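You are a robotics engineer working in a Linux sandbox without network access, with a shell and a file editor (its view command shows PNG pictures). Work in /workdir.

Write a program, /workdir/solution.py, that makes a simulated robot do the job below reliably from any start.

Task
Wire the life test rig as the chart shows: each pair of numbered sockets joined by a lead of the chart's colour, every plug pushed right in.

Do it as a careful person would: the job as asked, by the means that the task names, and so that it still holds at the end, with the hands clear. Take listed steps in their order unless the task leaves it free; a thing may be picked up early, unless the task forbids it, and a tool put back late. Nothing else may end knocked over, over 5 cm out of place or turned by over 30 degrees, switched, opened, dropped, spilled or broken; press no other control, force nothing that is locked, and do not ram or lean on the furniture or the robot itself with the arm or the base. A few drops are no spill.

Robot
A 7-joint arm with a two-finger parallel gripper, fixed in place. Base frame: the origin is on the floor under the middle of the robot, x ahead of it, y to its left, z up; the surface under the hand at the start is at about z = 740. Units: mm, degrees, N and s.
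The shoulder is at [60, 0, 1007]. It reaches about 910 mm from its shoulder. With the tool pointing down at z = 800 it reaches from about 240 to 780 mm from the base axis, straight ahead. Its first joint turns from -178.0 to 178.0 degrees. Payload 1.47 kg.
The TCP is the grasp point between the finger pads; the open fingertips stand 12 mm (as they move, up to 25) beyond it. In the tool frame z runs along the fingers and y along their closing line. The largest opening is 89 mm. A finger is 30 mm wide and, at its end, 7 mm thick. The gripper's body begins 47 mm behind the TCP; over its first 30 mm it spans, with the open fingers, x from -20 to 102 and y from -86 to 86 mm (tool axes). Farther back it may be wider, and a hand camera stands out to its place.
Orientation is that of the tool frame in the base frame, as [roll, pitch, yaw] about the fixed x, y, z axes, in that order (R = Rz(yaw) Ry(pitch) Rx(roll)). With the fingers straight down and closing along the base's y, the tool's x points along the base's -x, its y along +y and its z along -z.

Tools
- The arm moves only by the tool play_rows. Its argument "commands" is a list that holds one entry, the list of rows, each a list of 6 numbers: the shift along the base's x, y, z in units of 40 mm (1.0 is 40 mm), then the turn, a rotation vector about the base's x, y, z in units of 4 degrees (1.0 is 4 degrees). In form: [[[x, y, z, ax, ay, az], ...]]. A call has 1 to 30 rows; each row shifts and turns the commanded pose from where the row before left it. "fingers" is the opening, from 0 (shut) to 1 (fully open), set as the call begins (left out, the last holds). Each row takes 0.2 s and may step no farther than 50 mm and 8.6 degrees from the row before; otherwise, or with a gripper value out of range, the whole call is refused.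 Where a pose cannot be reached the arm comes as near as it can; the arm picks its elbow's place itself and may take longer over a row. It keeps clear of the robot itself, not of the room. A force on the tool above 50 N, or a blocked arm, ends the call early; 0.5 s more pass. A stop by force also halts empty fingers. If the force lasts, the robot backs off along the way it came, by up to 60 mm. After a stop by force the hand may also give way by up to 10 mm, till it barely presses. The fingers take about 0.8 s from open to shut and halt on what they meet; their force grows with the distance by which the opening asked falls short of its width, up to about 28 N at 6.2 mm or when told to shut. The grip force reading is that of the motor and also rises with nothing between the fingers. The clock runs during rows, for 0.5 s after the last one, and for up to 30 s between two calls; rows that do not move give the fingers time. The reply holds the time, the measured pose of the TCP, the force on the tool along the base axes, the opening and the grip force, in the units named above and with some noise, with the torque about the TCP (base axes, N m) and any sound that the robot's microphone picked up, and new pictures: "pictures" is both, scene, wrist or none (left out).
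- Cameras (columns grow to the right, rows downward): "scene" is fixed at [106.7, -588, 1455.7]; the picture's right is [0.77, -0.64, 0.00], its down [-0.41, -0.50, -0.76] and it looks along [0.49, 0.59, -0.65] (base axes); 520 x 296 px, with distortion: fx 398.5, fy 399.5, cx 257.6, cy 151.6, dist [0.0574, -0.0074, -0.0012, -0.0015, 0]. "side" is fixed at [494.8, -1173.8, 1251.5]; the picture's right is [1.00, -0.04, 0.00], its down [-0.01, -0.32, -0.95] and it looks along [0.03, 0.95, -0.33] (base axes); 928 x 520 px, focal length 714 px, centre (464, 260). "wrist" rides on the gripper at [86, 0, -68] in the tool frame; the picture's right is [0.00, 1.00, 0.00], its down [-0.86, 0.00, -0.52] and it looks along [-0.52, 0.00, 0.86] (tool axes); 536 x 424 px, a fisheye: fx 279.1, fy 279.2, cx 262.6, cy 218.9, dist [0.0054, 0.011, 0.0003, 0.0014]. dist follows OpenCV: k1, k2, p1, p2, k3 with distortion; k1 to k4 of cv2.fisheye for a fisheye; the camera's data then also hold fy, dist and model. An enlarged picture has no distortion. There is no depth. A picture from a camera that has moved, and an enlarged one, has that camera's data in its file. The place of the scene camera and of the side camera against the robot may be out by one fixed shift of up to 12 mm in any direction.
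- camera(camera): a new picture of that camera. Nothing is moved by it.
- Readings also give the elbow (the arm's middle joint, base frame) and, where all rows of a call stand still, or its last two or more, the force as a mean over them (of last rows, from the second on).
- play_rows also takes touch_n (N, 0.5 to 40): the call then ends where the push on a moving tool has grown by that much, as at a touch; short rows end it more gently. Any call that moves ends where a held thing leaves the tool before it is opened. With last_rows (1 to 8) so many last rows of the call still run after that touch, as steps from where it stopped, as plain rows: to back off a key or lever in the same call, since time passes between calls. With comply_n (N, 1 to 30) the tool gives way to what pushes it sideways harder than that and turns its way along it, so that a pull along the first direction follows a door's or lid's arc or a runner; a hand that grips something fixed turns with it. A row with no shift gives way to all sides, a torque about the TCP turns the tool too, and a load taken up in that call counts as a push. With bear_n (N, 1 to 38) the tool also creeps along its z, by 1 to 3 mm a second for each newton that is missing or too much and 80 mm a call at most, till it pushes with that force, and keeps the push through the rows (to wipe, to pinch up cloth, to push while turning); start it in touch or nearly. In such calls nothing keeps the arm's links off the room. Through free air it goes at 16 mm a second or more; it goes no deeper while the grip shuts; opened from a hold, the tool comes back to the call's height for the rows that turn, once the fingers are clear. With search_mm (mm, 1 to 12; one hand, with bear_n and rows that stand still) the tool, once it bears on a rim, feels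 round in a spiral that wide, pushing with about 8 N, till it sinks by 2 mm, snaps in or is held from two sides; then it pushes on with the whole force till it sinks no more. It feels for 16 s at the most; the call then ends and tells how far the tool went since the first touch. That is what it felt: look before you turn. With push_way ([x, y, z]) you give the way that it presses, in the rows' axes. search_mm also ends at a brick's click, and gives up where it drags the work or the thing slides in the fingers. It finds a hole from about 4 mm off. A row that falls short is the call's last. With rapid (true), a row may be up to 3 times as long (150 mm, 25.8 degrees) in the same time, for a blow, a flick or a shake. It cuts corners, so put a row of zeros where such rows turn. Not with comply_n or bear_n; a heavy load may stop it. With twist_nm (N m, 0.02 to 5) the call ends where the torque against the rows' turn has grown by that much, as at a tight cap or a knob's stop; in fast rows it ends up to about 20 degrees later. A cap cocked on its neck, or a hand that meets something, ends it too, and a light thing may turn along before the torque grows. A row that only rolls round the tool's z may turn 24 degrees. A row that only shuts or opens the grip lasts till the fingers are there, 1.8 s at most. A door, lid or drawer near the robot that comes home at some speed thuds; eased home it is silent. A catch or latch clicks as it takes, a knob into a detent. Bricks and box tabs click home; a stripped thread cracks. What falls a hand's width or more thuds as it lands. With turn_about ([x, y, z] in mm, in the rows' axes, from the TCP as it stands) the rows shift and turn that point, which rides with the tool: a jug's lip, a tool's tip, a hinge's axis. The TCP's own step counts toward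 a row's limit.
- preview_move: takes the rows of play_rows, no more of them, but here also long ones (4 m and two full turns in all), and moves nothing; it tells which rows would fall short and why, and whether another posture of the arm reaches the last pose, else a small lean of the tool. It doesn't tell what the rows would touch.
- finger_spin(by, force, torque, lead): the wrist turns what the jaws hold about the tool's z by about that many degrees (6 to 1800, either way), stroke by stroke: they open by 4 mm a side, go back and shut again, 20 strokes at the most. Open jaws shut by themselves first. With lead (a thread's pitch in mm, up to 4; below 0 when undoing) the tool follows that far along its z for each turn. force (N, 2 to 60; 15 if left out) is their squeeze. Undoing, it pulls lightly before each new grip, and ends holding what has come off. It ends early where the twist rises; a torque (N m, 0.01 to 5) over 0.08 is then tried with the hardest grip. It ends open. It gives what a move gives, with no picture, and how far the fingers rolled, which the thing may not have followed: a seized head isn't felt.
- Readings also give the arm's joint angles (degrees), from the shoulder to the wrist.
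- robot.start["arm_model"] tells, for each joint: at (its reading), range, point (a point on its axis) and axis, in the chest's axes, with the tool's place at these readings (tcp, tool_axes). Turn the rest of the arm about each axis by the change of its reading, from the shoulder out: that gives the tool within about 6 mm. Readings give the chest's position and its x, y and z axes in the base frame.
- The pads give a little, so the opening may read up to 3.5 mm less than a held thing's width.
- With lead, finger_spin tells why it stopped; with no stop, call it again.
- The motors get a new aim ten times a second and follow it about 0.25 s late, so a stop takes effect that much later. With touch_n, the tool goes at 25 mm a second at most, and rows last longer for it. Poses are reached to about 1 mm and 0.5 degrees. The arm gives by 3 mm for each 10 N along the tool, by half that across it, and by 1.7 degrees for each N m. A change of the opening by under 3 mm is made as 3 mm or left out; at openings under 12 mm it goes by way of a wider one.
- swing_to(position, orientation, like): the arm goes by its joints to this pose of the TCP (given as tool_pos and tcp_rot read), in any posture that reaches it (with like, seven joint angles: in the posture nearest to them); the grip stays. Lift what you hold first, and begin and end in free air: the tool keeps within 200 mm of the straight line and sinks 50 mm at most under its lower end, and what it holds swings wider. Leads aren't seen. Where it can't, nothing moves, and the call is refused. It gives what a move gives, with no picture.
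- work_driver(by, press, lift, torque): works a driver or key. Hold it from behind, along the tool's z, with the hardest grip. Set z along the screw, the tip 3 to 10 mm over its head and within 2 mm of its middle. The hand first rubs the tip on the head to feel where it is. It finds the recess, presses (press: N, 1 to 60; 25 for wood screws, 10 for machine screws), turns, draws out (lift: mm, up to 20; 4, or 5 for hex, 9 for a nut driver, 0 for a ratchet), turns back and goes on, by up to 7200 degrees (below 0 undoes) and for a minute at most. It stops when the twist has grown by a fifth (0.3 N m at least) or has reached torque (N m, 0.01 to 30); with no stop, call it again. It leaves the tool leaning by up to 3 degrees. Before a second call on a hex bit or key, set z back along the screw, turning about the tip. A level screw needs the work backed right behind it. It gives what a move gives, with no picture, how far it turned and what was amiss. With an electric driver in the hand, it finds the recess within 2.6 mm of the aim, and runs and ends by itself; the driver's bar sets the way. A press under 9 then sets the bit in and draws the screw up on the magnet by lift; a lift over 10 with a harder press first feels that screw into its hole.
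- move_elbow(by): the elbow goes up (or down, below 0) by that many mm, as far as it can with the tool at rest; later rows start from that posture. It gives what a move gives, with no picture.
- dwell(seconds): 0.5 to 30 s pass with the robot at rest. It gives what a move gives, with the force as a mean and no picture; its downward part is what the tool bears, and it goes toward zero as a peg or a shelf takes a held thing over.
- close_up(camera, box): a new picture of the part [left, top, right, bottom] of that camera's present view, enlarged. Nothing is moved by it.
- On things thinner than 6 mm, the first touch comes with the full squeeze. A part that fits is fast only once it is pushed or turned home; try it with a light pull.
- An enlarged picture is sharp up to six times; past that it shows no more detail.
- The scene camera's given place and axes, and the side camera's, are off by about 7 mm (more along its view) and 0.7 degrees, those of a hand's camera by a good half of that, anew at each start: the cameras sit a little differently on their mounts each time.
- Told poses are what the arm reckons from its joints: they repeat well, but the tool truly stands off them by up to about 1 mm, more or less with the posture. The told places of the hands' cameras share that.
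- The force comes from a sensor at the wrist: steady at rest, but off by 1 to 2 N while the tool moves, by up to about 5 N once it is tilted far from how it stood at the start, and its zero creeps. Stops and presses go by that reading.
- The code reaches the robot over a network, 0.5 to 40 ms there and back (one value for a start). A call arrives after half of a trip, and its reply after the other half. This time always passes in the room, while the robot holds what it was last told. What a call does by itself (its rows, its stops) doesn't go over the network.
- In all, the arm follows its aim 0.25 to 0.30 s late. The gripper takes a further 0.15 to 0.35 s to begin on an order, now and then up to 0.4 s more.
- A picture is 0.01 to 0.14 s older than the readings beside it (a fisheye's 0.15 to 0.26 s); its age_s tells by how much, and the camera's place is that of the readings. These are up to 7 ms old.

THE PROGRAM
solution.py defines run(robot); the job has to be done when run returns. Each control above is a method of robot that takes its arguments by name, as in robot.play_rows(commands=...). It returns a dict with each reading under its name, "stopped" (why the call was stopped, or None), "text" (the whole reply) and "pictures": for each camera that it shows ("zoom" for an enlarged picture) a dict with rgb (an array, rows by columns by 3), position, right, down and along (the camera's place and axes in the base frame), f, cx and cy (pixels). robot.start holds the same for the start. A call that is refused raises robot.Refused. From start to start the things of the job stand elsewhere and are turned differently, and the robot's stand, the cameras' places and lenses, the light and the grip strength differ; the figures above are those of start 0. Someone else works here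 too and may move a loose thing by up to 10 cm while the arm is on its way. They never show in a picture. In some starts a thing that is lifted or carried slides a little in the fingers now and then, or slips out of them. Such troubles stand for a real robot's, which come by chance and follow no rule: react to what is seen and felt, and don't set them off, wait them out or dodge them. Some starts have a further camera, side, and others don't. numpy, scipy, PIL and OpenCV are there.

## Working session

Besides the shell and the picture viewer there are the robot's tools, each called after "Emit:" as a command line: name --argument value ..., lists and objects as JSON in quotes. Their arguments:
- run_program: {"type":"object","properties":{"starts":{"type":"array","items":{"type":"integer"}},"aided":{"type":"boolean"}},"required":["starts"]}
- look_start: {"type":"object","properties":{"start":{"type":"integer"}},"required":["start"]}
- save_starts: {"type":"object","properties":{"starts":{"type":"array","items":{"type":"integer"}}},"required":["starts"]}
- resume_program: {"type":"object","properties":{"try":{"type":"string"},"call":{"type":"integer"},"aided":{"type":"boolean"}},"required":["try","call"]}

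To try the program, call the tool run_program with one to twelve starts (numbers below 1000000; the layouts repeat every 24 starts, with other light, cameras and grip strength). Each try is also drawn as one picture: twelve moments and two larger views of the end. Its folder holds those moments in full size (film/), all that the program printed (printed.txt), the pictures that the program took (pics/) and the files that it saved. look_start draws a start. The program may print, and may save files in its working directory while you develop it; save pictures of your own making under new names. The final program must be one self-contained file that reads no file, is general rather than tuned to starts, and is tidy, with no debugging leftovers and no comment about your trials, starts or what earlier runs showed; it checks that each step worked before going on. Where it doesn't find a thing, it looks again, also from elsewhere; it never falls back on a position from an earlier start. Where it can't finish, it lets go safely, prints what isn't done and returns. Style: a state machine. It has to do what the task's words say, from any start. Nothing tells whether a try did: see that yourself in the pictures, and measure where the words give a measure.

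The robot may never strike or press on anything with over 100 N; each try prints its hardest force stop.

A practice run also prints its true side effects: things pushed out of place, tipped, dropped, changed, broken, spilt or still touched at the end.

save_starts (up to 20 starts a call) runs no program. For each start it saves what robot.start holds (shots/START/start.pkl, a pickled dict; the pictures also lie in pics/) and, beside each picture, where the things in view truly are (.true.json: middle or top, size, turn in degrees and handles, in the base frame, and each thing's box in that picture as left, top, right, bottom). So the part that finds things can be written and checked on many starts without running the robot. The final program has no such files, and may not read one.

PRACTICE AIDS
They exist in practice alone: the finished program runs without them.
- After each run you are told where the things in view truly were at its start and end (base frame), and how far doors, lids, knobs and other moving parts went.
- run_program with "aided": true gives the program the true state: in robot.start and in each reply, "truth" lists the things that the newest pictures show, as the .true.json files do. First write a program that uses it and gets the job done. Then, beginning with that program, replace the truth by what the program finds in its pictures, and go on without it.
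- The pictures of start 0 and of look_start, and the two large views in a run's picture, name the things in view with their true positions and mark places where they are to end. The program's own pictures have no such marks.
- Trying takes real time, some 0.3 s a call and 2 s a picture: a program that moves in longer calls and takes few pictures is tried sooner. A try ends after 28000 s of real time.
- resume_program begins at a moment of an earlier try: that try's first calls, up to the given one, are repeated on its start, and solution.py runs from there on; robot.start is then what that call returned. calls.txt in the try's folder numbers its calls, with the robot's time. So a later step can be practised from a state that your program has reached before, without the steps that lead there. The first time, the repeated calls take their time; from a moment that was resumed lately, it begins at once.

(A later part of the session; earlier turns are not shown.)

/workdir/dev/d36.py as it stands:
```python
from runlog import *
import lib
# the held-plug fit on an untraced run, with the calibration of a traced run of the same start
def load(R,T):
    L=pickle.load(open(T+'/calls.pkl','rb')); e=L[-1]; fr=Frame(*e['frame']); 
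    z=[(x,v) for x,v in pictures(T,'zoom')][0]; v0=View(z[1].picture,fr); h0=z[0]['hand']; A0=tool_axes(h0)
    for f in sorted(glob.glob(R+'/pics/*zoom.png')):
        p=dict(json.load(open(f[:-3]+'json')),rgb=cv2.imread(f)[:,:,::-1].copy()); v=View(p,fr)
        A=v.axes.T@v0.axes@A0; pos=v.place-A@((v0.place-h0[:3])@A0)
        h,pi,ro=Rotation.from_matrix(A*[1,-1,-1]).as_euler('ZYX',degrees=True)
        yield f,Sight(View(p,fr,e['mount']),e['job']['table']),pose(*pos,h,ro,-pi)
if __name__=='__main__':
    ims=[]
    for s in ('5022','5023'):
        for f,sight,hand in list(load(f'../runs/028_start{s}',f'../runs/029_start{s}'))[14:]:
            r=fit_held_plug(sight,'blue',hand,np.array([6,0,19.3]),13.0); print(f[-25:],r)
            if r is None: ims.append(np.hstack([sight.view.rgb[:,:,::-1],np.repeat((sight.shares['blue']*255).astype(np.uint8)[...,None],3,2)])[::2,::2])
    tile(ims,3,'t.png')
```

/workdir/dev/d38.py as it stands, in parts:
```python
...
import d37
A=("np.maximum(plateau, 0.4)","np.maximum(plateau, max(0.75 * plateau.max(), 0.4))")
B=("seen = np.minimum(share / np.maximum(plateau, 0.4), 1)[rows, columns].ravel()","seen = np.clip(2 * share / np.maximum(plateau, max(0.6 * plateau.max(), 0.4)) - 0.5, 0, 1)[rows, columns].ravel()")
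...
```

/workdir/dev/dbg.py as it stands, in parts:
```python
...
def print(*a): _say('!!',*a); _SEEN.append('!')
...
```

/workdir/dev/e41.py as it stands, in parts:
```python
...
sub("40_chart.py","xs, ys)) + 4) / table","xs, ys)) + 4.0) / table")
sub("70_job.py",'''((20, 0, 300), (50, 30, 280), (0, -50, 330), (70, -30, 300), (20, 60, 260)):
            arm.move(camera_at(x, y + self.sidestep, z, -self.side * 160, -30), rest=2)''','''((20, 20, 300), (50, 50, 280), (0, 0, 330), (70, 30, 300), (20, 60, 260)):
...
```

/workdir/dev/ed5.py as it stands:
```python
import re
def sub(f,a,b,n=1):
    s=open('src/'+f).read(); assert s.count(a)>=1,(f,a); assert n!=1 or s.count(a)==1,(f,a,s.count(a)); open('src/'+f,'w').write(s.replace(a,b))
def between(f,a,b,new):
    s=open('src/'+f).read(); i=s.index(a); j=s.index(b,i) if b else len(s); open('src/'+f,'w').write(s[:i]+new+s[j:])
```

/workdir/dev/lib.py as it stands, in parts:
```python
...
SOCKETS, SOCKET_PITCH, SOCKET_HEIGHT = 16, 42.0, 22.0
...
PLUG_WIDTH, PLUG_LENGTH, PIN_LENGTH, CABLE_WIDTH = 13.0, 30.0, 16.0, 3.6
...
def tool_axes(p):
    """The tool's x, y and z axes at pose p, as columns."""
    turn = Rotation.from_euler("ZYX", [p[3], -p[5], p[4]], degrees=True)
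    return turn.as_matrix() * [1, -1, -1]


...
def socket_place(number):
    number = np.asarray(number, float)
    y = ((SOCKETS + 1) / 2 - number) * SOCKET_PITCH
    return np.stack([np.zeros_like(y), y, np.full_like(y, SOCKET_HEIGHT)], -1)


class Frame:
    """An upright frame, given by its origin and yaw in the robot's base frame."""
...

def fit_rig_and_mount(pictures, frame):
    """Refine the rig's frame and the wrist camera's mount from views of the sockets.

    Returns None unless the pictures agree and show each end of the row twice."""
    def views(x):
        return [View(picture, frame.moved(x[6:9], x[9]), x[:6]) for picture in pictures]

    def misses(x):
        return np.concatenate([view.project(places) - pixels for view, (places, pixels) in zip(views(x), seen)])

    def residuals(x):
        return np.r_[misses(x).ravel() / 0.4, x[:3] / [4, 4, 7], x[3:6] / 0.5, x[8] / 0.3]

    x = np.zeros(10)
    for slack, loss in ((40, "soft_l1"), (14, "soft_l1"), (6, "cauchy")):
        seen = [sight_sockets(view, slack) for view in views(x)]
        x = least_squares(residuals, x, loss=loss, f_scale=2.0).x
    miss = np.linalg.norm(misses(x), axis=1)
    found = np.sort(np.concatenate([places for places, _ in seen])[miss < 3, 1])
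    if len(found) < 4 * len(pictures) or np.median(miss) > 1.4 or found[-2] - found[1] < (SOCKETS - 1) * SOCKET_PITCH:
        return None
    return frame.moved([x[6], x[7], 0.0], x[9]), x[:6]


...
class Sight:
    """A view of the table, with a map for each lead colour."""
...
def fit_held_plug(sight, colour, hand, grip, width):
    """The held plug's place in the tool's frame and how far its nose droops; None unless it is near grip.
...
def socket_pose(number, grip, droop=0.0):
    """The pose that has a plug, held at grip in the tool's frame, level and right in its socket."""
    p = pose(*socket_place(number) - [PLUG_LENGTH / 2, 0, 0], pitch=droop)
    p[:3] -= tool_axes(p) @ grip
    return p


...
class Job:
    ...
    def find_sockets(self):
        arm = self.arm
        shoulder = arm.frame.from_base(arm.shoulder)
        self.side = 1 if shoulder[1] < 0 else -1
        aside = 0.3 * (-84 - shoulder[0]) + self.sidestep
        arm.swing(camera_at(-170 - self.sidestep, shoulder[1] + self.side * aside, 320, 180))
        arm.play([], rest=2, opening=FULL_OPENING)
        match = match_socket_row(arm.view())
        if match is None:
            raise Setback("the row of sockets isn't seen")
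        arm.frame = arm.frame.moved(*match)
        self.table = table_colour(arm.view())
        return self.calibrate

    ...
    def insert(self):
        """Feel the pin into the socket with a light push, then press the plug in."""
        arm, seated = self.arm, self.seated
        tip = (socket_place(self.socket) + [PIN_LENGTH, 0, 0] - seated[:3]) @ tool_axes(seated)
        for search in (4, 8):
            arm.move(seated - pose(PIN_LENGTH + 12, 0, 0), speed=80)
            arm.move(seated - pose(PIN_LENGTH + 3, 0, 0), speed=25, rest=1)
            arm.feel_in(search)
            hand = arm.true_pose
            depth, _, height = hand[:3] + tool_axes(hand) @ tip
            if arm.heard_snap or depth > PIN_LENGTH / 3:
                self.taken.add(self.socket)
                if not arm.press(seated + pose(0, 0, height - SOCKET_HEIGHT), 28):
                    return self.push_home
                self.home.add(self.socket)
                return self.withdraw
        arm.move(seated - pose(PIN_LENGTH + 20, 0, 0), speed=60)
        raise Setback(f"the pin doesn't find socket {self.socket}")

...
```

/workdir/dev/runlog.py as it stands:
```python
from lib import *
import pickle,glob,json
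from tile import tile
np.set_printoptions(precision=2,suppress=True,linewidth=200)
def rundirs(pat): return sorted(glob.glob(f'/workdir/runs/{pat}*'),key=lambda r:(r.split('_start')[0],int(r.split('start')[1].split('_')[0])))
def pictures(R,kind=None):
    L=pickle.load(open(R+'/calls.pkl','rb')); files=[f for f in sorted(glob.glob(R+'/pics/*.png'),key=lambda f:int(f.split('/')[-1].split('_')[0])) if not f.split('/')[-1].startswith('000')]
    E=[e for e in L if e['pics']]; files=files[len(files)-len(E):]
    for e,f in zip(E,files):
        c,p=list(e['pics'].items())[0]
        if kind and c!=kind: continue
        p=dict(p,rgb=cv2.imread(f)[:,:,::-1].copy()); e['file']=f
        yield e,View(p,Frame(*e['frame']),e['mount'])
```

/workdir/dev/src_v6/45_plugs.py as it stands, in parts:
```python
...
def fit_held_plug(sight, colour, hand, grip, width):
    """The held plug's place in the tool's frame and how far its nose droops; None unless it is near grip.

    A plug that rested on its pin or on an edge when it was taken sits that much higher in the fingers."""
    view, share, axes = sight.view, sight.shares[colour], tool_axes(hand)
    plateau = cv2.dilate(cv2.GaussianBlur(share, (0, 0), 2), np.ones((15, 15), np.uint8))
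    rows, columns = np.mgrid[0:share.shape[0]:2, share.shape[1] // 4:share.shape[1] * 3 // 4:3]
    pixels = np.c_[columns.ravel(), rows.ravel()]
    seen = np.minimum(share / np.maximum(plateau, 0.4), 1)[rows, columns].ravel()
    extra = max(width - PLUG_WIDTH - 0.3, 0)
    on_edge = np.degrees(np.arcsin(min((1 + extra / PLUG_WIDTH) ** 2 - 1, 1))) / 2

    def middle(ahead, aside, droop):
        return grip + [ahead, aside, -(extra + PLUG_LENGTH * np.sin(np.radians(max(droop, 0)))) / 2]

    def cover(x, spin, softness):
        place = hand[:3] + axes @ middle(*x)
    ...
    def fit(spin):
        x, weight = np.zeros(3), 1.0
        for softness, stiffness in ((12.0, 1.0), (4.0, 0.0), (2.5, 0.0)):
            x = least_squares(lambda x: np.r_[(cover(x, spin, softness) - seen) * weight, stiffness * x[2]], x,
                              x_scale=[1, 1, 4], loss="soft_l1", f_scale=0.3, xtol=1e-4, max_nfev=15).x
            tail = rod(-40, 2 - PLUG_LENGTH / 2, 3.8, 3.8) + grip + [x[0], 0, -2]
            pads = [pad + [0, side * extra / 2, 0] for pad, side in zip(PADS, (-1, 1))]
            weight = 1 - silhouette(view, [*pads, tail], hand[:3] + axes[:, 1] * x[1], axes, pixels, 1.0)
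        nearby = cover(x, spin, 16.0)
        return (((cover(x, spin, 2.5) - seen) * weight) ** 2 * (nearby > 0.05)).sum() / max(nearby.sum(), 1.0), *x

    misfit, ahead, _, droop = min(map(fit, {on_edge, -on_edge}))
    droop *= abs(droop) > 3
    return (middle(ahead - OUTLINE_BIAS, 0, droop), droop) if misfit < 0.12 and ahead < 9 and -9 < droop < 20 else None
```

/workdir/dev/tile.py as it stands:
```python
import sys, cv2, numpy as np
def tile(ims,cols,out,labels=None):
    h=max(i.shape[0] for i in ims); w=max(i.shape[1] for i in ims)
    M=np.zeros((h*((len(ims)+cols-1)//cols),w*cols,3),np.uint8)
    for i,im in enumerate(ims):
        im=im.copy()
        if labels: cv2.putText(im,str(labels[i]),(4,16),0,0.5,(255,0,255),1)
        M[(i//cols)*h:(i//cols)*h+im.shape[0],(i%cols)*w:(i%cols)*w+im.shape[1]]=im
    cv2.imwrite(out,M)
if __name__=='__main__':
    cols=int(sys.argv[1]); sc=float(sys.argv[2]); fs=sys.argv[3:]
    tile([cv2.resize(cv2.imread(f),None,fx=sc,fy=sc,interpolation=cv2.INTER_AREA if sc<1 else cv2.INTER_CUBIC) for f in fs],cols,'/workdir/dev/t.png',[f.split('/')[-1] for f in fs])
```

```bash
cd /workdir/dev; cat > e43.py <<'EOF'
from ed5 import *
sub("45_plugs.py","np.maximum(plateau, 0.4)","np.maximum(plateau, max(0.75 * plateau.max(), 0.4))")
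sub("45_plugs.py","((12.0, 1.0), (4.0, 0.0), (2.5, 0.0))","((12.0, 100.0), (4.0, 0.0), (2.5, 0.0))")
sub("45_plugs.py","misfit < 0.12 and","misfit < 0.14 and")
EOF
python3 e43.py; ./build.sh dbg.py; cat d23.py; python3 d23.py 029_start5034:466:481 029_start5034:49:73; python3 - <<'EOF'
from runlog import *
ims=[];lab=[]
for e,v in pictures(rundirs('029_start5034')[0],'zoom'):
    if e['n'] in (48,474,512,549): ims.append(v.rgb[::,100:436,::-1].copy()); lab.append(e['n'])
ims.append(cv2.imread('../runs/028_start5023/pics/502_zoom.png')[:,100:436].copy()); lab.append('5023:502')
tile([cv2.resize(i,None,fx=.75,fy=.75) for i in ims],5,'t.png',lab)
EOF
```

```text
1351 ../solution.py
from runlog import *
import sys
for a in sys.argv[1:]:
    r,lo,hi=a.split(':'); L=pickle.load(open(rundirs(r)[0]+'/calls.pkl','rb'))
    for e in L:
        if int(lo)<=e['n']<=int(hi) and not e['pics']:
            y=e['reply']; F=np.array(y['ft_force'])@turn_z(e['frame'][1])
            print(e['n'],e['state'][:8],e['call'][:5],len(e['kw'].get('commands',[[]])[0]),{k:round(v,2) for k,v in e['kw'].items() if k in('fingers','touch_n')},e['hand'].round(0),'F',F.round(0),'w',y['width'],'g',y['grip_force'],(y['stopped'] or '')[:60],np.round(y['joint angles']).astype(int) if 1 else '')
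    print()
466 grasp play_ 4 {'fingers': np.float64(0.26)} [171. 136.  86. -90.  -0.  -0.] F [-0. -0.  1.] w 22.4 g 0.1  [ 30  41 -16  90  14  51 103]
467 grasp play_ 7 {'touch_n': 5} [171. 136.  48. -90.  -0.  -0.] F [-0. -0.  1.] w 22.4 g 0.0  [ 30  44 -16  90  15  48 102]
468 grasp play_ 4 {'fingers': 0.0} [171. 136.  26. -90.  -0.  -0.] F [-0. -0.  1.] w 13.2 g 28.5  [ 30  44 -16  90  15  48 102]
469 carry_le play_ 21 {'touch_n': 10} [171. 136.  26. -90.  -0.  -0.] F [-0. -0.  0.] w 12.8 g 28.1  [ 29  26 -19  53   9  91 108]
470 carry_le play_ 15 {} [171. 137. 430. -90.  11.  -4.] F [-0. -0.  1.] w 12.8 g 27.8  [ 56  22  -8  54   3 102 144]
471 carry_le play_ 3 {} [-86. 368. 430. -90.   1.  -2.] F [-0. -0.  0.] w 12.8 g 28.3  [ 56  22  -8  55   3 102 144]
472 carry_le play_ 26 {} [-85. 368. 429. -90.   1.  -2.] F [-0. -0.  1.] w 12.8 g 27.5  [ 42  -6 -19 151  -4  35 121]
473 bring_pl play_ 21 {} [-85.  74.  79. -90.   0.  -0.] F [-0. -0.  1.] w 13.2 g 28.1  [ 53  12 -19 134   6  35  34]
475 insert play_ 3 {} [-55. 187.  61.  -0.   0.   0.] F [-0. -0.  1.] w 13.2 g 27.8  [ 52  16 -18 133   9  32  32]
476 insert play_ 4 {} [-49. 188.  41.  -0.   0.   0.] F [-0. -0.  0.] w 13.2 g 27.5  [ 51  16 -18 132   9  32  31]
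477 insert play_ 4 {} [-40. 188.  41.  -0.   0.   0.] F [-1. -0.  0.] w 13.2 g 27.9 stopped in row 4: it sank and bears again, or is held from t [ 50  18 -17 128  10  36  29]
478 insert play_ 3 {} [-31. 189.  44.   0.  -0.  -2.] F [-0. -0.  1.] w 12.8 g 27.8  [ 52  16 -17 133   8  32  32]
479 insert play_ 4 {} [-49. 189.  41.   0.  -0.   0.] F [-0. -0.  0.] w 12.8 g 28.0  [ 51  17 -17 131   9  33  31]
480 insert play_ 4 {} [-40. 188.  41.   0.  -0.   0.] F [-1.  0.  1.] w 12.8 g 28.4 stopped in row 4: it sank and bears again, or is held from t [ 50  18 -17 129   9  35  30]
481 insert play_ 4 {} [-32. 189.  43.   1.  -1.  -1.] F [-0. -1.  0.] w 12.8 g 27.8  [ 52  15 -17 134   8  32  34]

49 insert play_ 3 {} [ -56. -313.   61.   -0.    0.   -0.] F [ 0. -0.  0.] w 13.2 g 28.1  [ 13  15 -48 140  22  32 -48]
50 insert play_ 4 {} [ -52. -313.   41.   -0.    0.   -0.] F [0. 0. 0.] w 13.2 g 28.5  [ 13  16 -47 138  23  33 -48]
51 insert play_ 4 {} [ -42. -313.   41.   -0.    0.   -0.] F [ 0. -0.  0.] w 13.2 g 27.7 stopped in row 4: it sank and bears again, or is held from t [ 11  19 -46 135  23  35 -48]
52 insert play_ 2 {} [ -30. -315.   41.    0.    0.   -1.] F [-5.  1.  2.] w 13.2 g 27.9  [ 11  18 -45 135  24  34 -48]
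53 insert play_ 2 {} [ -30. -315.   40.   -0.    0.   -0.] F [-9.  0.  3.] w 13.2 g 28.1  [ 11  19 -46 135  24  34 -48]
54 insert play_ 2 {} [ -30. -315.   40.   -0.    0.   -1.] F [-12.   0.   2.] w 13.2 g 27.9  [ 11  19 -45 135  24  34 -48]
55 insert play_ 2 {} [ -30. -315.   40.   -0.    0.   -0.] F [-15.   1.   2.] w 12.8 g 27.9  [ 11  19 -45 135  24  35 -48]
56 insert play_ 2 {} [ -30. -315.   40.   -0.    1.   -0.] F [-20.   1.   5.] w 12.8 g 27.4  [ 11  19 -45 135  24  35 -48]
57 insert play_ 2 {} [ -30. -315.   40.   -0.    1.   -0.] F [-21.  -0.   1.] w 12.8 g 27.4  [ 11  19 -45 135  24  34 -48]
58 insert play_ 2 {} [ -30. -315.   40.   -1.    0.   -0.] F [-26.   1.   4.] w 12.8 g 27.8  [ 11  19 -45 135  24  35 -48]
59 insert play_ 2 {} [ -29. -315.   40.   -1.    1.   -0.] F [-30.   1.   4.] w 13.2 g 27.8  [ 11  19 -45 135  24  35 -48]
60 insert play_ 4 {'fingers': 0.26} [ -29. -315.   40.   -1.    1.   -0.] F [0. 0. 0.] w 22.8 g 0.0  [ 10  19 -45 135  24  35 -48]
61 push_hom play_ 4 {} [ -29. -315.   40.   -1.    1.   -0.] F [0. 0. 0.] w 22.8 g 0.0  [ 11  14 -47 141  21  31 -48]
62 push_hom play_ 3 {'fingers': 0.09} [ -60. -315.   39.   -0.    0.   -0.] F [0. 0. 0.] w 8.0 g 0.0  [ 11  14 -47 141  21  31 -49]
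63 push_hom play_ 3 {} [ -60. -315.   39.    0.    0.   -0.] F [0. 0. 0.] w 8.0 g 0.0  [ 11  15 -47 140  21  32 -49]
64 push_hom play_ 2 {} [ -55. -315.   39.    0.    0.   -0.] F [0. 0. 0.] w 8.0 g 0.0  [ 11  15 -47 140  21  32 -48]
65 push_hom play_ 2 {} [ -52. -315.   40.    0.    0.   -0.] F [-3.  0.  1.] w 8.0 g 0.1  [ 11  15 -46 139  21  32 -48]
66 push_hom play_ 2 {} [ -51. -315.   40.    0.    0.   -0.] F [-7.  1.  3.] w 8.0 g 0.0  [ 11  15 -46 139  21  32 -48]
67 push_hom play_ 2 {} [ -51. -315.   40.   -0.    0.   -0.] F [-12.   2.   6.] w 8.0 g 0.0  [ 11  15 -46 139  21  32 -48]
68 push_hom play_ 2 {} [ -50. -315.   40.   -0.    0.   -0.] F [-15.   0.   4.] w 8.0 g 0.0  [ 11  16 -46 139  21  33 -48]
69 push_hom play_ 2 {} [ -50. -315.   40.   -0.    0.   -1.] F [-18.   0.   3.] w 8.0 g 0.1  [ 11  15 -46 139  21  32 -48]
70 push_hom play_ 2 {} [ -50. -315.   40.   -0.    0.   -0.] F [-22.   1.   6.] w 8.0 g 0.0  [ 11  16 -46 139  21  33 -48]
71 push_hom play_ 2 {} [ -50. -315.   40.   -0.    0.   -0.] F [-26.   0.   6.] w 8.0 g 0.1  [ 11  16 -46 139  22  33 -48]
72 push_hom play_ 2 {} [ -49. -315.   40.   -1.    0.   -0.] F [-29.   1.   5.] w 8.0 g 0.0  [ 11  16 -46 139  22  33 -48]
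73 push_hom play_ 2 {} [ -49. -315.   40.   -1.    0.   -0.] F [-1. -0.  0.] w 8.0 g 0.0 stopped in row 2: the force on the tool passed its limit at  [ 11  16 -46 138  21  33 -47]
```

View /workdir/dev/t.png

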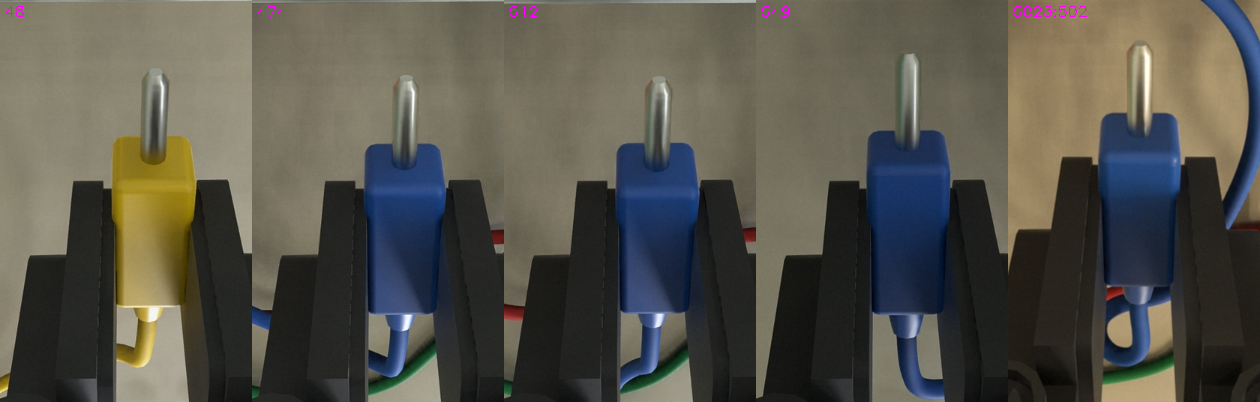

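```bash
cd /workdir/dev; cat > d39.py <<'EOF'
from runlog import *
from multiprocessing import Pool
Z=[z for z in pickle.load(open('zooms.pkl','rb')) if z['search']]
def f(z): return fit_held_plug(Sight(z['view'],z['table']),z['colour'],z['hand'],z['grip'],z['width'])
if __name__=='__main__':
    with Pool(2) as P: S=P.map(f,Z)
    logs={}; out=[]
    for z,seat in zip(Z,S):
        if seat is None: print('none',z['run'],z['n']); continue
        L=logs.setdefault(z['run'],None) or pickle.load(open(f"../runs/{z['run']}/calls.pkl",'rb')); logs[z['run']]=L
        seated=socket_pose(z['socket'],*seat); tip=(socket_place(z['socket'])+[PIN_LENGTH,0,0]-seated[:3])@tool_axes(seated)
        k=z['n']; ds=[]; pressed=False; k0=L[0]['n']
        while k-k0+1<len(L)-1 and L[k-k0+1]['state']=='insert':
            e=L[k-k0+1]
            if 'search_mm' in e['kw']: h=L[k-k0+2]['hand']; ds.append(h[:3]+tool_axes(h)@tip-socket_place(z['socket']))
            pressed|='fingers' in e['kw']; k+=1
        for i,d in enumerate(ds): out.append((z['run'],z['n'],i,pressed and i==len(ds)-1,*d,seat[1]))
    pickle.dump(out,open('depths.pkl','wb'))
    d=np.array([o[4] for o in out]); print(np.histogram(d,np.arange(-4,19))[0],'from -4')
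    for o in sorted(out,key=lambda o:o[4])[:34]: print(o[:4],np.array(o[4:]))
EOF
time OMP_NUM_THREADS=1 python3 d39.py
```

```text
[  0   0   0   1   0   2   3   3   9   7  11  22 173 229  53  11  15  26  12   1   1   0] from -4
('027_start121', 526, 1, False) [ -6.45 -15.3    6.48  -0.  ]
('027_start121', 526, 0, False) [ -5.63 -14.72  -1.33  -0.  ]
('027_start133', 159, 0, False) [-5.28  1.82 -1.25  8.74]
('027_start133', 159, 1, False) [-5.27 -2.02  7.21  8.74]
('027_start133', 1018, 0, False) [-0.13  1.95 -0.08 11.23]
('027_start126', 301, 1, False) [ 1.8  -0.24 -3.36 -5.35]
('027_start126', 301, 0, False) [ 1.82 -0.25 -3.97 -5.35]
('027_start124', 303, 0, False) [ 2.5  -0.34 -1.   -0.  ]
('027_start134', 73, 1, False) [ 2.55 -1.78  5.97  0.  ]
('027_start134', 73, 0, False) [ 2.64 -0.3  -2.68  0.  ]
('027_start131', 152, 0, False) [ 3.16 -0.81 -2.63  0.  ]
('027_start126', 162, 0, False) [ 3.45 -0.01 -0.06  0.  ]
('027_start128', 385, 0, False) [ 3.76 -0.22 -0.04  0.  ]
('025_start44', 212, 0, False) [ 4.08 -0.23 -1.19 -0.  ]
('027_start133', 1018, 1, False) [ 4.1   0.33  7.73 11.23]
('025_start31', 211, 0, False) [ 4.25  1.5  -0.34  0.  ]
('025_start43', 401, 0, False) [ 4.31  0.66  0.62 -0.  ]
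('027_start131', 297, 1, False) [ 4.32 -0.88  6.35  0.  ]
('025_start24', 109, 0, False) [ 4.34 -0.01 -0.21 -0.  ]
('027_start131', 297, 0, False) [ 4.43 -0.67 -1.06  0.  ]
('025_start42', 334, 0, False) [ 4.92 -0.26  0.09  0.  ]
('029_start5034', 474, 1, False) [4.96 0.07 1.22 0.  ]
('029_start5034', 474, 0, False) [5.11 0.17 1.24 0.  ]
('025_start43', 221, 0, False) [ 5.13  0.16  1.02 -0.  ]
('029_start5032', 106, 0, False) [ 5.22  0.09 -0.19  0.  ]
('025_start43', 221, 1, True) [ 5.37  0.35  1.19 -0.  ]
('027_start126', 276, 0, True) [ 5.42 -0.1   1.18  0.  ]
('027_start132', 307, 0, True) [ 5.65 -1.01 -0.16 -0.  ]
('027_start134', 109, 0, True) [ 5.76  0.5   0.65 10.32]
('027_start124', 256, 0, True) [6.16 0.3  0.39 5.25]
('027_start133', 1099, 0, True) [ 6.19  0.19 -0.12  0.  ]
('029_start5036', 405, 0, True) [ 6.27 -0.11  0.01  0.  ]
('029_start5029', 106, 0, True) [ 6.29  0.26  0.01 -0.  ]
('027_start124', 346, 0, True) [ 6.61 -0.06 -0.1  -0.  ]
real	1m40.366s
user	3m12.169s
sys	0m2.034s
```

```bash
cd /workdir/dev; cat > e44.py <<'EOF'
from ed5 import *
sub("70_job.py","for search in (4, 8):","for search, least_depth in ((4, 5), (8, 3)):")
sub("70_job.py","depth > PIN_LENGTH / 3:","depth > least_depth + abs(height - SOCKET_HEIGHT) / 3:")
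EOF
python3 e44.py; ./build.sh dbg.py; python3 d36.py | cut -c1-110; cat > d40.py <<'EOF'
from runlog import *
import sys,itertools
s=open('lib.py').read().replace("    if len(found) < 4 * len(pictures)","    return len(found),round(np.median(miss),2),found[:3],found[-3:],[len(p) for p,_ in seen]\n    if len(found) < 4 * len(pictures)"); G={'__name__':'lib'}; exec(s,G)
for R in rundirs(sys.argv[1]):
    P=[]
    for e,v in pictures(R):
        if e['state']=='survey': break
        if e['state']=='calibrate': P.append((e,v))
    for i in range(0,len(P),6): print(R[-9:],G['fit_rig_and_mount']([v.picture for e,v in P[i:i+6]],Frame(*P[i][0]['frame'])))
EOF
python3 d40.py 029
```

```text
1351 ../solution.py
art5022/pics/480_zoom.png (array([ 7.03,  0.  , 19.3 ]), np.float64(0.0))
art5022/pics/519_zoom.png (array([ 6.22,  0.  , 19.3 ]), np.float64(0.0))
art5022/pics/540_zoom.png (array([ 6.27,  0.  , 18.26]), np.float64(3.9669615365810875))
art5022/pics/569_zoom.png (array([ 3.66,  0.  , 18.25]), np.float64(4.000158926506331))
art5022/pics/591_zoom.png (array([ 6.14,  0.  , 19.3 ]), np.float64(0.0))
art5022/pics/614_zoom.png (array([ 5.88,  0.  , 18.2 ]), np.float64(4.191859800617618))
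art5022/pics/644_zoom.png (array([ 2.22,  0.  , 19.3 ]), np.float64(0.0))
art5022/pics/670_zoom.png (array([ 7.16,  0.  , 17.59]), np.float64(6.563346246950336))
art5022/pics/692_zoom.png (array([ 7.79,  0.  , 16.21]), np.float64(11.892485063571355))
art5022/pics/722_zoom.png (array([ 3.08,  0.  , 18.32]), np.float64(3.7648478659031617))
art5022/pics/745_zoom.png (array([ 6.84,  0.  , 19.3 ]), np.float64(0.0))
art5023/pics/502_zoom.png (array([ 7.11,  0.  , 18.06]), np.float64(4.731355468257715))
art5023/pics/540_zoom.png (array([ 6.97,  0.  , 18.48]), np.float64(3.1373946263394537))
art5023/pics/557_zoom.png (array([ 5.7 ,  0.  , 15.84]), np.float64(13.338844380109068))
art5023/pics/580_zoom.png (array([ 4.62,  0.  , 19.3 ]), np.float64(0.0))
start5022 (40, np.float64(0.34), array([-315., -315., -273.]), array([273., 315., 315.]), [9, 6, 5, 6, 6, 9])
start5023 (39, np.float64(0.65), array([-315., -315., -273.]), array([273., 315., 315.]), [9, 5, 6, 6, 5, 9])
start5025 (41, np.float64(0.18), array([-315., -315., -315.]), array([273., 315., 315.]), [10, 7, 6, 6, 5, 10])
start5025 (42, np.float64(0.32), array([-315., -315., -273.]), array([315., 315., 315.]), [10, 5, 5, 6, 7, 11])
start5025 (42, np.float64(0.3), array([-315., -315., -273.]), array([273., 315., 315.]), [11, 7, 6, 6, 5, 10])
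start5025 (40, np.float64(0.18), array([-315., -273., -273.]), array([315., 315., 315.]), [8, 7, 5, 6, 7, 10])
start5025 (42, np.float64(0.25), array([-315., -315., -273.]), array([273., 315., 315.]), [9, 7, 5, 5, 7, 10])
start5025 (42, np.float64(0.47), array([-315., -315., -273.]), array([315., 315., 315.]), [10, 6, 6, 6, 7, 11])
start5025 (43, np.float64(0.26), array([-315., -315., -273.]), array([273., 315., 315.]), [11, 7, 6, 6, 6, 10])
start5025 (40, np.float64(0.27), array([-315., -273., -273.]), array([315., 315., 315.]), [8, 6, 5, 5, 7, 10])
start5025 (42, np.float64(0.3), array([-315., -315., -273.]), array([273., 315., 315.]), [9, 7, 5, 5, 7, 10])
start5028 (43, np.float64(0.34), array([-315., -315., -315.]), array([273., 315., 315.]), [10, 6, 7, 6, 6, 10])
start5029 (40, np.float64(0.49), array([-315., -315., -273.]), array([273., 315., 315.]), [9, 5, 5, 6, 6, 9])
start5030 (41, np.float64(0.21), array([-315., -315., -273.]), array([273., 315., 315.]), [9, 6, 5, 6, 6, 9])
start5031 (42, np.float64(0.24), array([-315., -315., -273.]), array([273., 315., 315.]), [10, 6, 6, 5, 6, 9])
start5032 (41, np.float64(0.38), array([-315., -315., -315.]), array([273., 315., 315.]), [9, 7, 7, 5, 6, 10])
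start5033 (38, np.float64(0.37), array([-315., -315., -273.]), array([273., 315., 315.]), [10, 6, 6, 5, 5, 10])
start5034 (42, np.float64(0.16), array([-315., -315., -273.]), array([273., 315., 315.]), [10, 6, 6, 6, 6, 10])
start5035 (40, np.float64(0.3), array([-315., -315., -315.]), array([273., 315., 315.]), [9, 7, 6, 6, 5, 9])
start5036 (41, np.float64(0.22), array([-315., -315., -273.]), array([273., 315., 315.]), [10, 6, 6, 5, 5, 10])Traceback (most recent call last):
  File "/workdir/dev/d36.py", line 18, in <module>
    tile(ims,3,'t.png')
    ~~~~^^^^^^^^^^^^^^^
  File "/workdir/dev/tile.py", line 3, in tile
    h=max(i.shape[0] for i in ims); w=max(i.shape[1] for i in ims)
ValueError: max() iterable argument is empty
```

Emit:
save_starts --starts '[6000,6001,6002,6003,6004,6005,6006,6007,6008,6009,6010,6011,6012,6013,6014,6015,6016,6017,6018,6019]'

```text
shots/6000: start.pkl, pics/000_scene.true.json, pics/000_wrist.true.json, pics/000_side.true.json
shots/6001: start.pkl, pics/000_scene.true.json, pics/000_wrist.true.json, pics/000_side.true.json
shots/6002: start.pkl, pics/000_scene.true.json, pics/000_wrist.true.json, pics/000_side.true.json
shots/6003: start.pkl, pics/000_scene.true.json, pics/000_wrist.true.json, pics/000_side.true.json
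shots/6004: start.pkl, pics/000_scene.true.json, pics/000_wrist.true.json, pics/000_side.true.json
shots/6005: start.pkl, pics/000_scene.true.json, pics/000_wrist.true.json, pics/000_side.true.json
shots/6006: start.pkl, pics/000_scene.true.json, pics/000_wrist.true.json, pics/000_side.true.json
shots/6007: start.pkl, pics/000_scene.true.json, pics/000_wrist.true.json, pics/000_side.true.json
shots/6008: start.pkl, pics/000_scene.true.json, pics/000_wrist.true.json, pics/000_side.true.json
shots/6009: start.pkl, pics/000_scene.true.json, pics/000_wrist.true.json, pics/000_side.true.json
shots/6010: start.pkl, pics/000_scene.true.json, pics/000_wrist.true.json, pics/000_side.true.json
shots/6011: start.pkl, pics/000_scene.true.json, pics/000_wrist.true.json, pics/000_side.true.json
shots/6012: start.pkl, pics/000_scene.true.json, pics/000_wrist.true.json, pics/000_side.true.json
shots/6013: start.pkl, pics/000_scene.true.json, pics/000_wrist.true.json, pics/000_side.true.json
shots/6014: start.pkl, pics/000_scene.true.json, pics/000_wrist.true.json, pics/000_side.true.json
shots/6015: start.pkl, pics/000_scene.true.json, pics/000_wrist.true.json, pics/000_side.true.json
shots/6016: start.pkl, pics/000_scene.true.json, pics/000_wrist.true.json, pics/000_side.true.json
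shots/6017: start.pkl, pics/000_scene.true.json, pics/000_wrist.true.json, pics/000_side.true.json
shots/6018: start.pkl, pics/000_scene.true.json, pics/000_wrist.true.json, pics/000_side.true.json
shots/6019: start.pkl, pics/000_scene.true.json, pics/000_wrist.true.json, pics/000_side.true.json
```

Emit:
save_starts --starts '[6020,6021,6022,6023,6024,6025,6026,6027,6028,6029,6030,6031,6032,6033,6034,6035,6036,6037,6038,6039]'

```text
shots/6020: start.pkl, pics/000_scene.true.json, pics/000_wrist.true.json, pics/000_side.true.json
shots/6021: start.pkl, pics/000_scene.true.json, pics/000_wrist.true.json, pics/000_side.true.json
shots/6022: start.pkl, pics/000_scene.true.json, pics/000_wrist.true.json, pics/000_side.true.json
shots/6023: start.pkl, pics/000_scene.true.json, pics/000_wrist.true.json, pics/000_side.true.json
shots/6024: start.pkl, pics/000_scene.true.json, pics/000_wrist.true.json, pics/000_side.true.json
shots/6025: start.pkl, pics/000_scene.true.json, pics/000_wrist.true.json, pics/000_side.true.json
shots/6026: start.pkl, pics/000_scene.true.json, pics/000_wrist.true.json, pics/000_side.true.json
shots/6027: start.pkl, pics/000_scene.true.json, pics/000_wrist.true.json, pics/000_side.true.json
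shots/6028: start.pkl, pics/000_scene.true.json, pics/000_wrist.true.json, pics/000_side.true.json
shots/6029: start.pkl, pics/000_scene.true.json, pics/000_wrist.true.json, pics/000_side.true.json
shots/6030: start.pkl, pics/000_scene.true.json, pics/000_wrist.true.json, pics/000_side.true.json
shots/6031: start.pkl, pics/000_scene.true.json, pics/000_wrist.true.json, pics/000_side.true.json
shots/6032: start.pkl, pics/000_scene.true.json, pics/000_wrist.true.json, pics/000_side.true.json
shots/6033: start.pkl, pics/000_scene.true.json, pics/000_wrist.true.json, pics/000_side.true.json
shots/6034: start.pkl, pics/000_scene.true.json, pics/000_wrist.true.json, pics/000_side.true.json
shots/6035: start.pkl, pics/000_scene.true.json, pics/000_wrist.true.json, pics/000_side.true.json
shots/6036: start.pkl, pics/000_scene.true.json, pics/000_wrist.true.json, pics/000_side.true.json
shots/6037: start.pkl, pics/000_scene.true.json, pics/000_wrist.true.json, pics/000_side.true.json
shots/6038: start.pkl, pics/000_scene.true.json, pics/000_wrist.true.json, pics/000_side.true.json
shots/6039: start.pkl, pics/000_scene.true.json, pics/000_wrist.true.json, pics/000_side.true.json
```

Emit:
save_starts --starts '[6040,6041,6042,6043,6044,6045,6046,6047,6048,6049,6050,6051,6052,6053,6054,6055,6056,6057,6058,6059]'

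```text
shots/6040: start.pkl, pics/000_scene.true.json, pics/000_wrist.true.json, pics/000_side.true.json
shots/6041: start.pkl, pics/000_scene.true.json, pics/000_wrist.true.json, pics/000_side.true.json
shots/6042: start.pkl, pics/000_scene.true.json, pics/000_wrist.true.json, pics/000_side.true.json
shots/6043: start.pkl, pics/000_scene.true.json, pics/000_wrist.true.json, pics/000_side.true.json
shots/6044: start.pkl, pics/000_scene.true.json, pics/000_wrist.true.json, pics/000_side.true.json
shots/6045: start.pkl, pics/000_scene.true.json, pics/000_wrist.true.json, pics/000_side.true.json
shots/6046: start.pkl, pics/000_scene.true.json, pics/000_wrist.true.json, pics/000_side.true.json
shots/6047: start.pkl, pics/000_scene.true.json, pics/000_wrist.true.json, pics/000_side.true.json
shots/6048: start.pkl, pics/000_scene.true.json, pics/000_wrist.true.json, pics/000_side.true.json
shots/6049: start.pkl, pics/000_scene.true.json, pics/000_wrist.true.json, pics/000_side.true.json
shots/6050: start.pkl, pics/000_scene.true.json, pics/000_wrist.true.json, pics/000_side.true.json
shots/6051: start.pkl, pics/000_scene.true.json, pics/000_wrist.true.json, pics/000_side.true.json
shots/6052: start.pkl, pics/000_scene.true.json, pics/000_wrist.true.json, pics/000_side.true.json
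shots/6053: start.pkl, pics/000_scene.true.json, pics/000_wrist.true.json, pics/000_side.true.json
shots/6054: start.pkl, pics/000_scene.true.json, pics/000_wrist.true.json, pics/000_side.true.json
shots/6055: start.pkl, pics/000_scene.true.json, pics/000_wrist.true.json, pics/000_side.true.json
shots/6056: start.pkl, pics/000_scene.true.json, pics/000_wrist.true.json, pics/000_side.true.json
shots/6057: start.pkl, pics/000_scene.true.json, pics/000_wrist.true.json, pics/000_side.true.json
shots/6058: start.pkl, pics/000_scene.true.json, pics/000_wrist.true.json, pics/000_side.true.json
shots/6059: start.pkl, pics/000_scene.true.json, pics/000_wrist.true.json, pics/000_side.true.json
```

Emit:
save_starts --starts '[6060,6061,6062,6063,6064,6065,6066,6067,6068,6069,6070,6071,6072,6073,6074,6075,6076,6077,6078,6079]'

```text
shots/6060: start.pkl, pics/000_scene.true.json, pics/000_wrist.true.json, pics/000_side.true.json
shots/6061: start.pkl, pics/000_scene.true.json, pics/000_wrist.true.json, pics/000_side.true.json
shots/6062: start.pkl, pics/000_scene.true.json, pics/000_wrist.true.json, pics/000_side.true.json
shots/6063: start.pkl, pics/000_scene.true.json, pics/000_wrist.true.json, pics/000_side.true.json
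shots/6064: start.pkl, pics/000_scene.true.json, pics/000_wrist.true.json, pics/000_side.true.json
shots/6065: start.pkl, pics/000_scene.true.json, pics/000_wrist.true.json, pics/000_side.true.json
shots/6066: start.pkl, pics/000_scene.true.json, pics/000_wrist.true.json, pics/000_side.true.json
shots/6067: start.pkl, pics/000_scene.true.json, pics/000_wrist.true.json, pics/000_side.true.json
shots/6068: start.pkl, pics/000_scene.true.json, pics/000_wrist.true.json, pics/000_side.true.json
shots/6069: start.pkl, pics/000_scene.true.json, pics/000_wrist.true.json, pics/000_side.true.json
shots/6070: start.pkl, pics/000_scene.true.json, pics/000_wrist.true.json, pics/000_side.true.json
shots/6071: start.pkl, pics/000_scene.true.json, pics/000_wrist.true.json, pics/000_side.true.json
shots/6072: start.pkl, pics/000_scene.true.json, pics/000_wrist.true.json, pics/000_side.true.json
shots/6073: start.pkl, pics/000_scene.true.json, pics/000_wrist.true.json, pics/000_side.true.json
shots/6074: start.pkl, pics/000_scene.true.json, pics/000_wrist.true.json, pics/000_side.true.json
shots/6075: start.pkl, pics/000_scene.true.json, pics/000_wrist.true.json, pics/000_side.true.json
shots/6076: start.pkl, pics/000_scene.true.json, pics/000_wrist.true.json, pics/000_side.true.json
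shots/6077: start.pkl, pics/000_scene.true.json, pics/000_wrist.true.json, pics/000_side.true.json
shots/6078: start.pkl, pics/000_scene.true.json, pics/000_wrist.true.json, pics/000_side.true.json
shots/6079: start.pkl, pics/000_scene.true.json, pics/000_wrist.true.json, pics/000_side.true.json
```

Emit:
save_starts --starts '[6080,6081,6082,6083,6084,6085,6086,6087,6088,6089,6090,6091,6092,6093,6094,6095,6096,6097,6098,6099]'

```text
shots/6080: start.pkl, pics/000_scene.true.json, pics/000_wrist.true.json, pics/000_side.true.json
shots/6081: start.pkl, pics/000_scene.true.json, pics/000_wrist.true.json, pics/000_side.true.json
shots/6082: start.pkl, pics/000_scene.true.json, pics/000_wrist.true.json, pics/000_side.true.json
shots/6083: start.pkl, pics/000_scene.true.json, pics/000_wrist.true.json, pics/000_side.true.json
shots/6084: start.pkl, pics/000_scene.true.json, pics/000_wrist.true.json, pics/000_side.true.json
shots/6085: start.pkl, pics/000_scene.true.json, pics/000_wrist.true.json, pics/000_side.true.json
shots/6086: start.pkl, pics/000_scene.true.json, pics/000_wrist.true.json, pics/000_side.true.json
shots/6087: start.pkl, pics/000_scene.true.json, pics/000_wrist.true.json, pics/000_side.true.json
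shots/6088: start.pkl, pics/000_scene.true.json, pics/000_wrist.true.json, pics/000_side.true.json
shots/6089: start.pkl, pics/000_scene.true.json, pics/000_wrist.true.json, pics/000_side.true.json
shots/6090: start.pkl, pics/000_scene.true.json, pics/000_wrist.true.json, pics/000_side.true.json
shots/6091: start.pkl, pics/000_scene.true.json, pics/000_wrist.true.json, pics/000_side.true.json
shots/6092: start.pkl, pics/000_scene.true.json, pics/000_wrist.true.json, pics/000_side.true.json
shots/6093: start.pkl, pics/000_scene.true.json, pics/000_wrist.true.json, pics/000_side.true.json
shots/6094: start.pkl, pics/000_scene.true.json, pics/000_wrist.true.json, pics/000_side.true.json
shots/6095: start.pkl, pics/000_scene.true.json, pics/000_wrist.true.json, pics/000_side.true.json
shots/6096: start.pkl, pics/000_scene.true.json, pics/000_wrist.true.json, pics/000_side.true.json
shots/6097: start.pkl, pics/000_scene.true.json, pics/000_wrist.true.json, pics/000_side.true.json
shots/6098: start.pkl, pics/000_scene.true.json, pics/000_wrist.true.json, pics/000_side.true.json
shots/6099: start.pkl, pics/000_scene.true.json, pics/000_wrist.true.json, pics/000_side.true.json
```

Emit:
save_starts --starts '[6100,6101,6102,6103,6104,6105,6106,6107,6108,6109,6110,6111,6112,6113,6114,6115,6116,6117,6118,6119]'

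```text
shots/6100: start.pkl, pics/000_scene.true.json, pics/000_wrist.true.json, pics/000_side.true.json
shots/6101: start.pkl, pics/000_scene.true.json, pics/000_wrist.true.json, pics/000_side.true.json
shots/6102: start.pkl, pics/000_scene.true.json, pics/000_wrist.true.json, pics/000_side.true.json
shots/6103: start.pkl, pics/000_scene.true.json, pics/000_wrist.true.json, pics/000_side.true.json
shots/6104: start.pkl, pics/000_scene.true.json, pics/000_wrist.true.json, pics/000_side.true.json
shots/6105: start.pkl, pics/000_scene.true.json, pics/000_wrist.true.json, pics/000_side.true.json
shots/6106: start.pkl, pics/000_scene.true.json, pics/000_wrist.true.json, pics/000_side.true.json
shots/6107: start.pkl, pics/000_scene.true.json, pics/000_wrist.true.json, pics/000_side.true.json
shots/6108: start.pkl, pics/000_scene.true.json, pics/000_wrist.true.json, pics/000_side.true.json
shots/6109: start.pkl, pics/000_scene.true.json, pics/000_wrist.true.json, pics/000_side.true.json
shots/6110: start.pkl, pics/000_scene.true.json, pics/000_wrist.true.json, pics/000_side.true.json
shots/6111: start.pkl, pics/000_scene.true.json, pics/000_wrist.true.json, pics/000_side.true.json
shots/6112: start.pkl, pics/000_scene.true.json, pics/000_wrist.true.json, pics/000_side.true.json
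shots/6113: start.pkl, pics/000_scene.true.json, pics/000_wrist.true.json, pics/000_side.true.json
shots/6114: start.pkl, pics/000_scene.true.json, pics/000_wrist.true.json, pics/000_side.true.json
shots/6115: start.pkl, pics/000_scene.true.json, pics/000_wrist.true.json, pics/000_side.true.json
shots/6116: start.pkl, pics/000_scene.true.json, pics/000_wrist.true.json, pics/000_side.true.json
shots/6117: start.pkl, pics/000_scene.true.json, pics/000_wrist.true.json, pics/000_side.true.json
shots/6118: start.pkl, pics/000_scene.true.json, pics/000_wrist.true.json, pics/000_side.true.json
shots/6119: start.pkl, pics/000_scene.true.json, pics/000_wrist.true.json, pics/000_side.true.json
```

Emit:
save_starts --starts '[6120,6121,6122,6123,6124,6125,6126,6127,6128,6129,6130,6131,6132,6133,6134,6135,6136,6137,6138,6139]'

```text
shots/6120: start.pkl, pics/000_scene.true.json, pics/000_wrist.true.json, pics/000_side.true.json
shots/6121: start.pkl, pics/000_scene.true.json, pics/000_wrist.true.json, pics/000_side.true.json
shots/6122: start.pkl, pics/000_scene.true.json, pics/000_wrist.true.json, pics/000_side.true.json
shots/6123: start.pkl, pics/000_scene.true.json, pics/000_wrist.true.json, pics/000_side.true.json
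shots/6124: start.pkl, pics/000_scene.true.json, pics/000_wrist.true.json, pics/000_side.true.json
shots/6125: start.pkl, pics/000_scene.true.json, pics/000_wrist.true.json, pics/000_side.true.json
shots/6126: start.pkl, pics/000_scene.true.json, pics/000_wrist.true.json, pics/000_side.true.json
shots/6127: start.pkl, pics/000_scene.true.json, pics/000_wrist.true.json, pics/000_side.true.json
shots/6128: start.pkl, pics/000_scene.true.json, pics/000_wrist.true.json, pics/000_side.true.json
shots/6129: start.pkl, pics/000_scene.true.json, pics/000_wrist.true.json, pics/000_side.true.json
shots/6130: start.pkl, pics/000_scene.true.json, pics/000_wrist.true.json, pics/000_side.true.json
shots/6131: start.pkl, pics/000_scene.true.json, pics/000_wrist.true.json, pics/000_side.true.json
shots/6132: start.pkl, pics/000_scene.true.json, pics/000_wrist.true.json, pics/000_side.true.json
shots/6133: start.pkl, pics/000_scene.true.json, pics/000_wrist.true.json, pics/000_side.true.json
shots/6134: start.pkl, pics/000_scene.true.json, pics/000_wrist.true.json, pics/000_side.true.json
shots/6135: start.pkl, pics/000_scene.true.json, pics/000_wrist.true.json, pics/000_side.true.json
shots/6136: start.pkl, pics/000_scene.true.json, pics/000_wrist.true.json, pics/000_side.true.json
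shots/6137: start.pkl, pics/000_scene.true.json, pics/000_wrist.true.json, pics/000_side.true.json
shots/6138: start.pkl, pics/000_scene.true.json, pics/000_wrist.true.json, pics/000_side.true.json
shots/6139: start.pkl, pics/000_scene.true.json, pics/000_wrist.true.json, pics/000_side.true.json
```

Emit:
save_starts --starts '[6140,6141,6142,6143,6144,6145,6146,6147,6148,6149,6150,6151,6152,6153,6154,6155,6156,6157,6158,6159]'

```text
shots/6140: start.pkl, pics/000_scene.true.json, pics/000_wrist.true.json, pics/000_side.true.json
shots/6141: start.pkl, pics/000_scene.true.json, pics/000_wrist.true.json, pics/000_side.true.json
shots/6142: start.pkl, pics/000_scene.true.json, pics/000_wrist.true.json, pics/000_side.true.json
shots/6143: start.pkl, pics/000_scene.true.json, pics/000_wrist.true.json, pics/000_side.true.json
shots/6144: start.pkl, pics/000_scene.true.json, pics/000_wrist.true.json, pics/000_side.true.json
shots/6145: start.pkl, pics/000_scene.true.json, pics/000_wrist.true.json, pics/000_side.true.json
shots/6146: start.pkl, pics/000_scene.true.json, pics/000_wrist.true.json, pics/000_side.true.json
shots/6147: start.pkl, pics/000_scene.true.json, pics/000_wrist.true.json, pics/000_side.true.json
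shots/6148: start.pkl, pics/000_scene.true.json, pics/000_wrist.true.json, pics/000_side.true.json
shots/6149: start.pkl, pics/000_scene.true.json, pics/000_wrist.true.json, pics/000_side.true.json
shots/6150: start.pkl, pics/000_scene.true.json, pics/000_wrist.true.json, pics/000_side.true.json
shots/6151: start.pkl, pics/000_scene.true.json, pics/000_wrist.true.json, pics/000_side.true.json
shots/6152: start.pkl, pics/000_scene.true.json, pics/000_wrist.true.json, pics/000_side.true.json
shots/6153: start.pkl, pics/000_scene.true.json, pics/000_wrist.true.json, pics/000_side.true.json
shots/6154: start.pkl, pics/000_scene.true.json, pics/000_wrist.true.json, pics/000_side.true.json
shots/6155: start.pkl, pics/000_scene.true.json, pics/000_wrist.true.json, pics/000_side.true.json
shots/6156: start.pkl, pics/000_scene.true.json, pics/000_wrist.true.json, pics/000_side.true.json
shots/6157: start.pkl, pics/000_scene.true.json, pics/000_wrist.true.json, pics/000_side.true.json
shots/6158: start.pkl, pics/000_scene.true.json, pics/000_wrist.true.json, pics/000_side.true.json
shots/6159: start.pkl, pics/000_scene.true.json, pics/000_wrist.true.json, pics/000_side.true.json
```

Emit:
save_starts --starts '[6160,6161,6162,6163,6164,6165,6166,6167,6168,6169,6170,6171,6172,6173,6174,6175,6176,6177,6178,6179]'

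```text
shots/6160: start.pkl, pics/000_scene.true.json, pics/000_wrist.true.json, pics/000_side.true.json
shots/6161: start.pkl, pics/000_scene.true.json, pics/000_wrist.true.json, pics/000_side.true.json
shots/6162: start.pkl, pics/000_scene.true.json, pics/000_wrist.true.json, pics/000_side.true.json
shots/6163: start.pkl, pics/000_scene.true.json, pics/000_wrist.true.json, pics/000_side.true.json
shots/6164: start.pkl, pics/000_scene.true.json, pics/000_wrist.true.json, pics/000_side.true.json
shots/6165: start.pkl, pics/000_scene.true.json, pics/000_wrist.true.json, pics/000_side.true.json
shots/6166: start.pkl, pics/000_scene.true.json, pics/000_wrist.true.json, pics/000_side.true.json
shots/6167: start.pkl, pics/000_scene.true.json, pics/000_wrist.true.json, pics/000_side.true.json
shots/6168: start.pkl, pics/000_scene.true.json, pics/000_wrist.true.json, pics/000_side.true.json
shots/6169: start.pkl, pics/000_scene.true.json, pics/000_wrist.true.json, pics/000_side.true.json
shots/6170: start.pkl, pics/000_scene.true.json, pics/000_wrist.true.json, pics/000_side.true.json
shots/6171: start.pkl, pics/000_scene.true.json, pics/000_wrist.true.json, pics/000_side.true.json
shots/6172: start.pkl, pics/000_scene.true.json, pics/000_wrist.true.json, pics/000_side.true.json
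shots/6173: start.pkl, pics/000_scene.true.json, pics/000_wrist.true.json, pics/000_side.true.json
shots/6174: start.pkl, pics/000_scene.true.json, pics/000_wrist.true.json, pics/000_side.true.json
shots/6175: start.pkl, pics/000_scene.true.json, pics/000_wrist.true.json, pics/000_side.true.json
shots/6176: start.pkl, pics/000_scene.true.json, pics/000_wrist.true.json, pics/000_side.true.json
shots/6177: start.pkl, pics/000_scene.true.json, pics/000_wrist.true.json, pics/000_side.true.json
shots/6178: start.pkl, pics/000_scene.true.json, pics/000_wrist.true.json, pics/000_side.true.json
shots/6179: start.pkl, pics/000_scene.true.json, pics/000_wrist.true.json, pics/000_side.true.json
```

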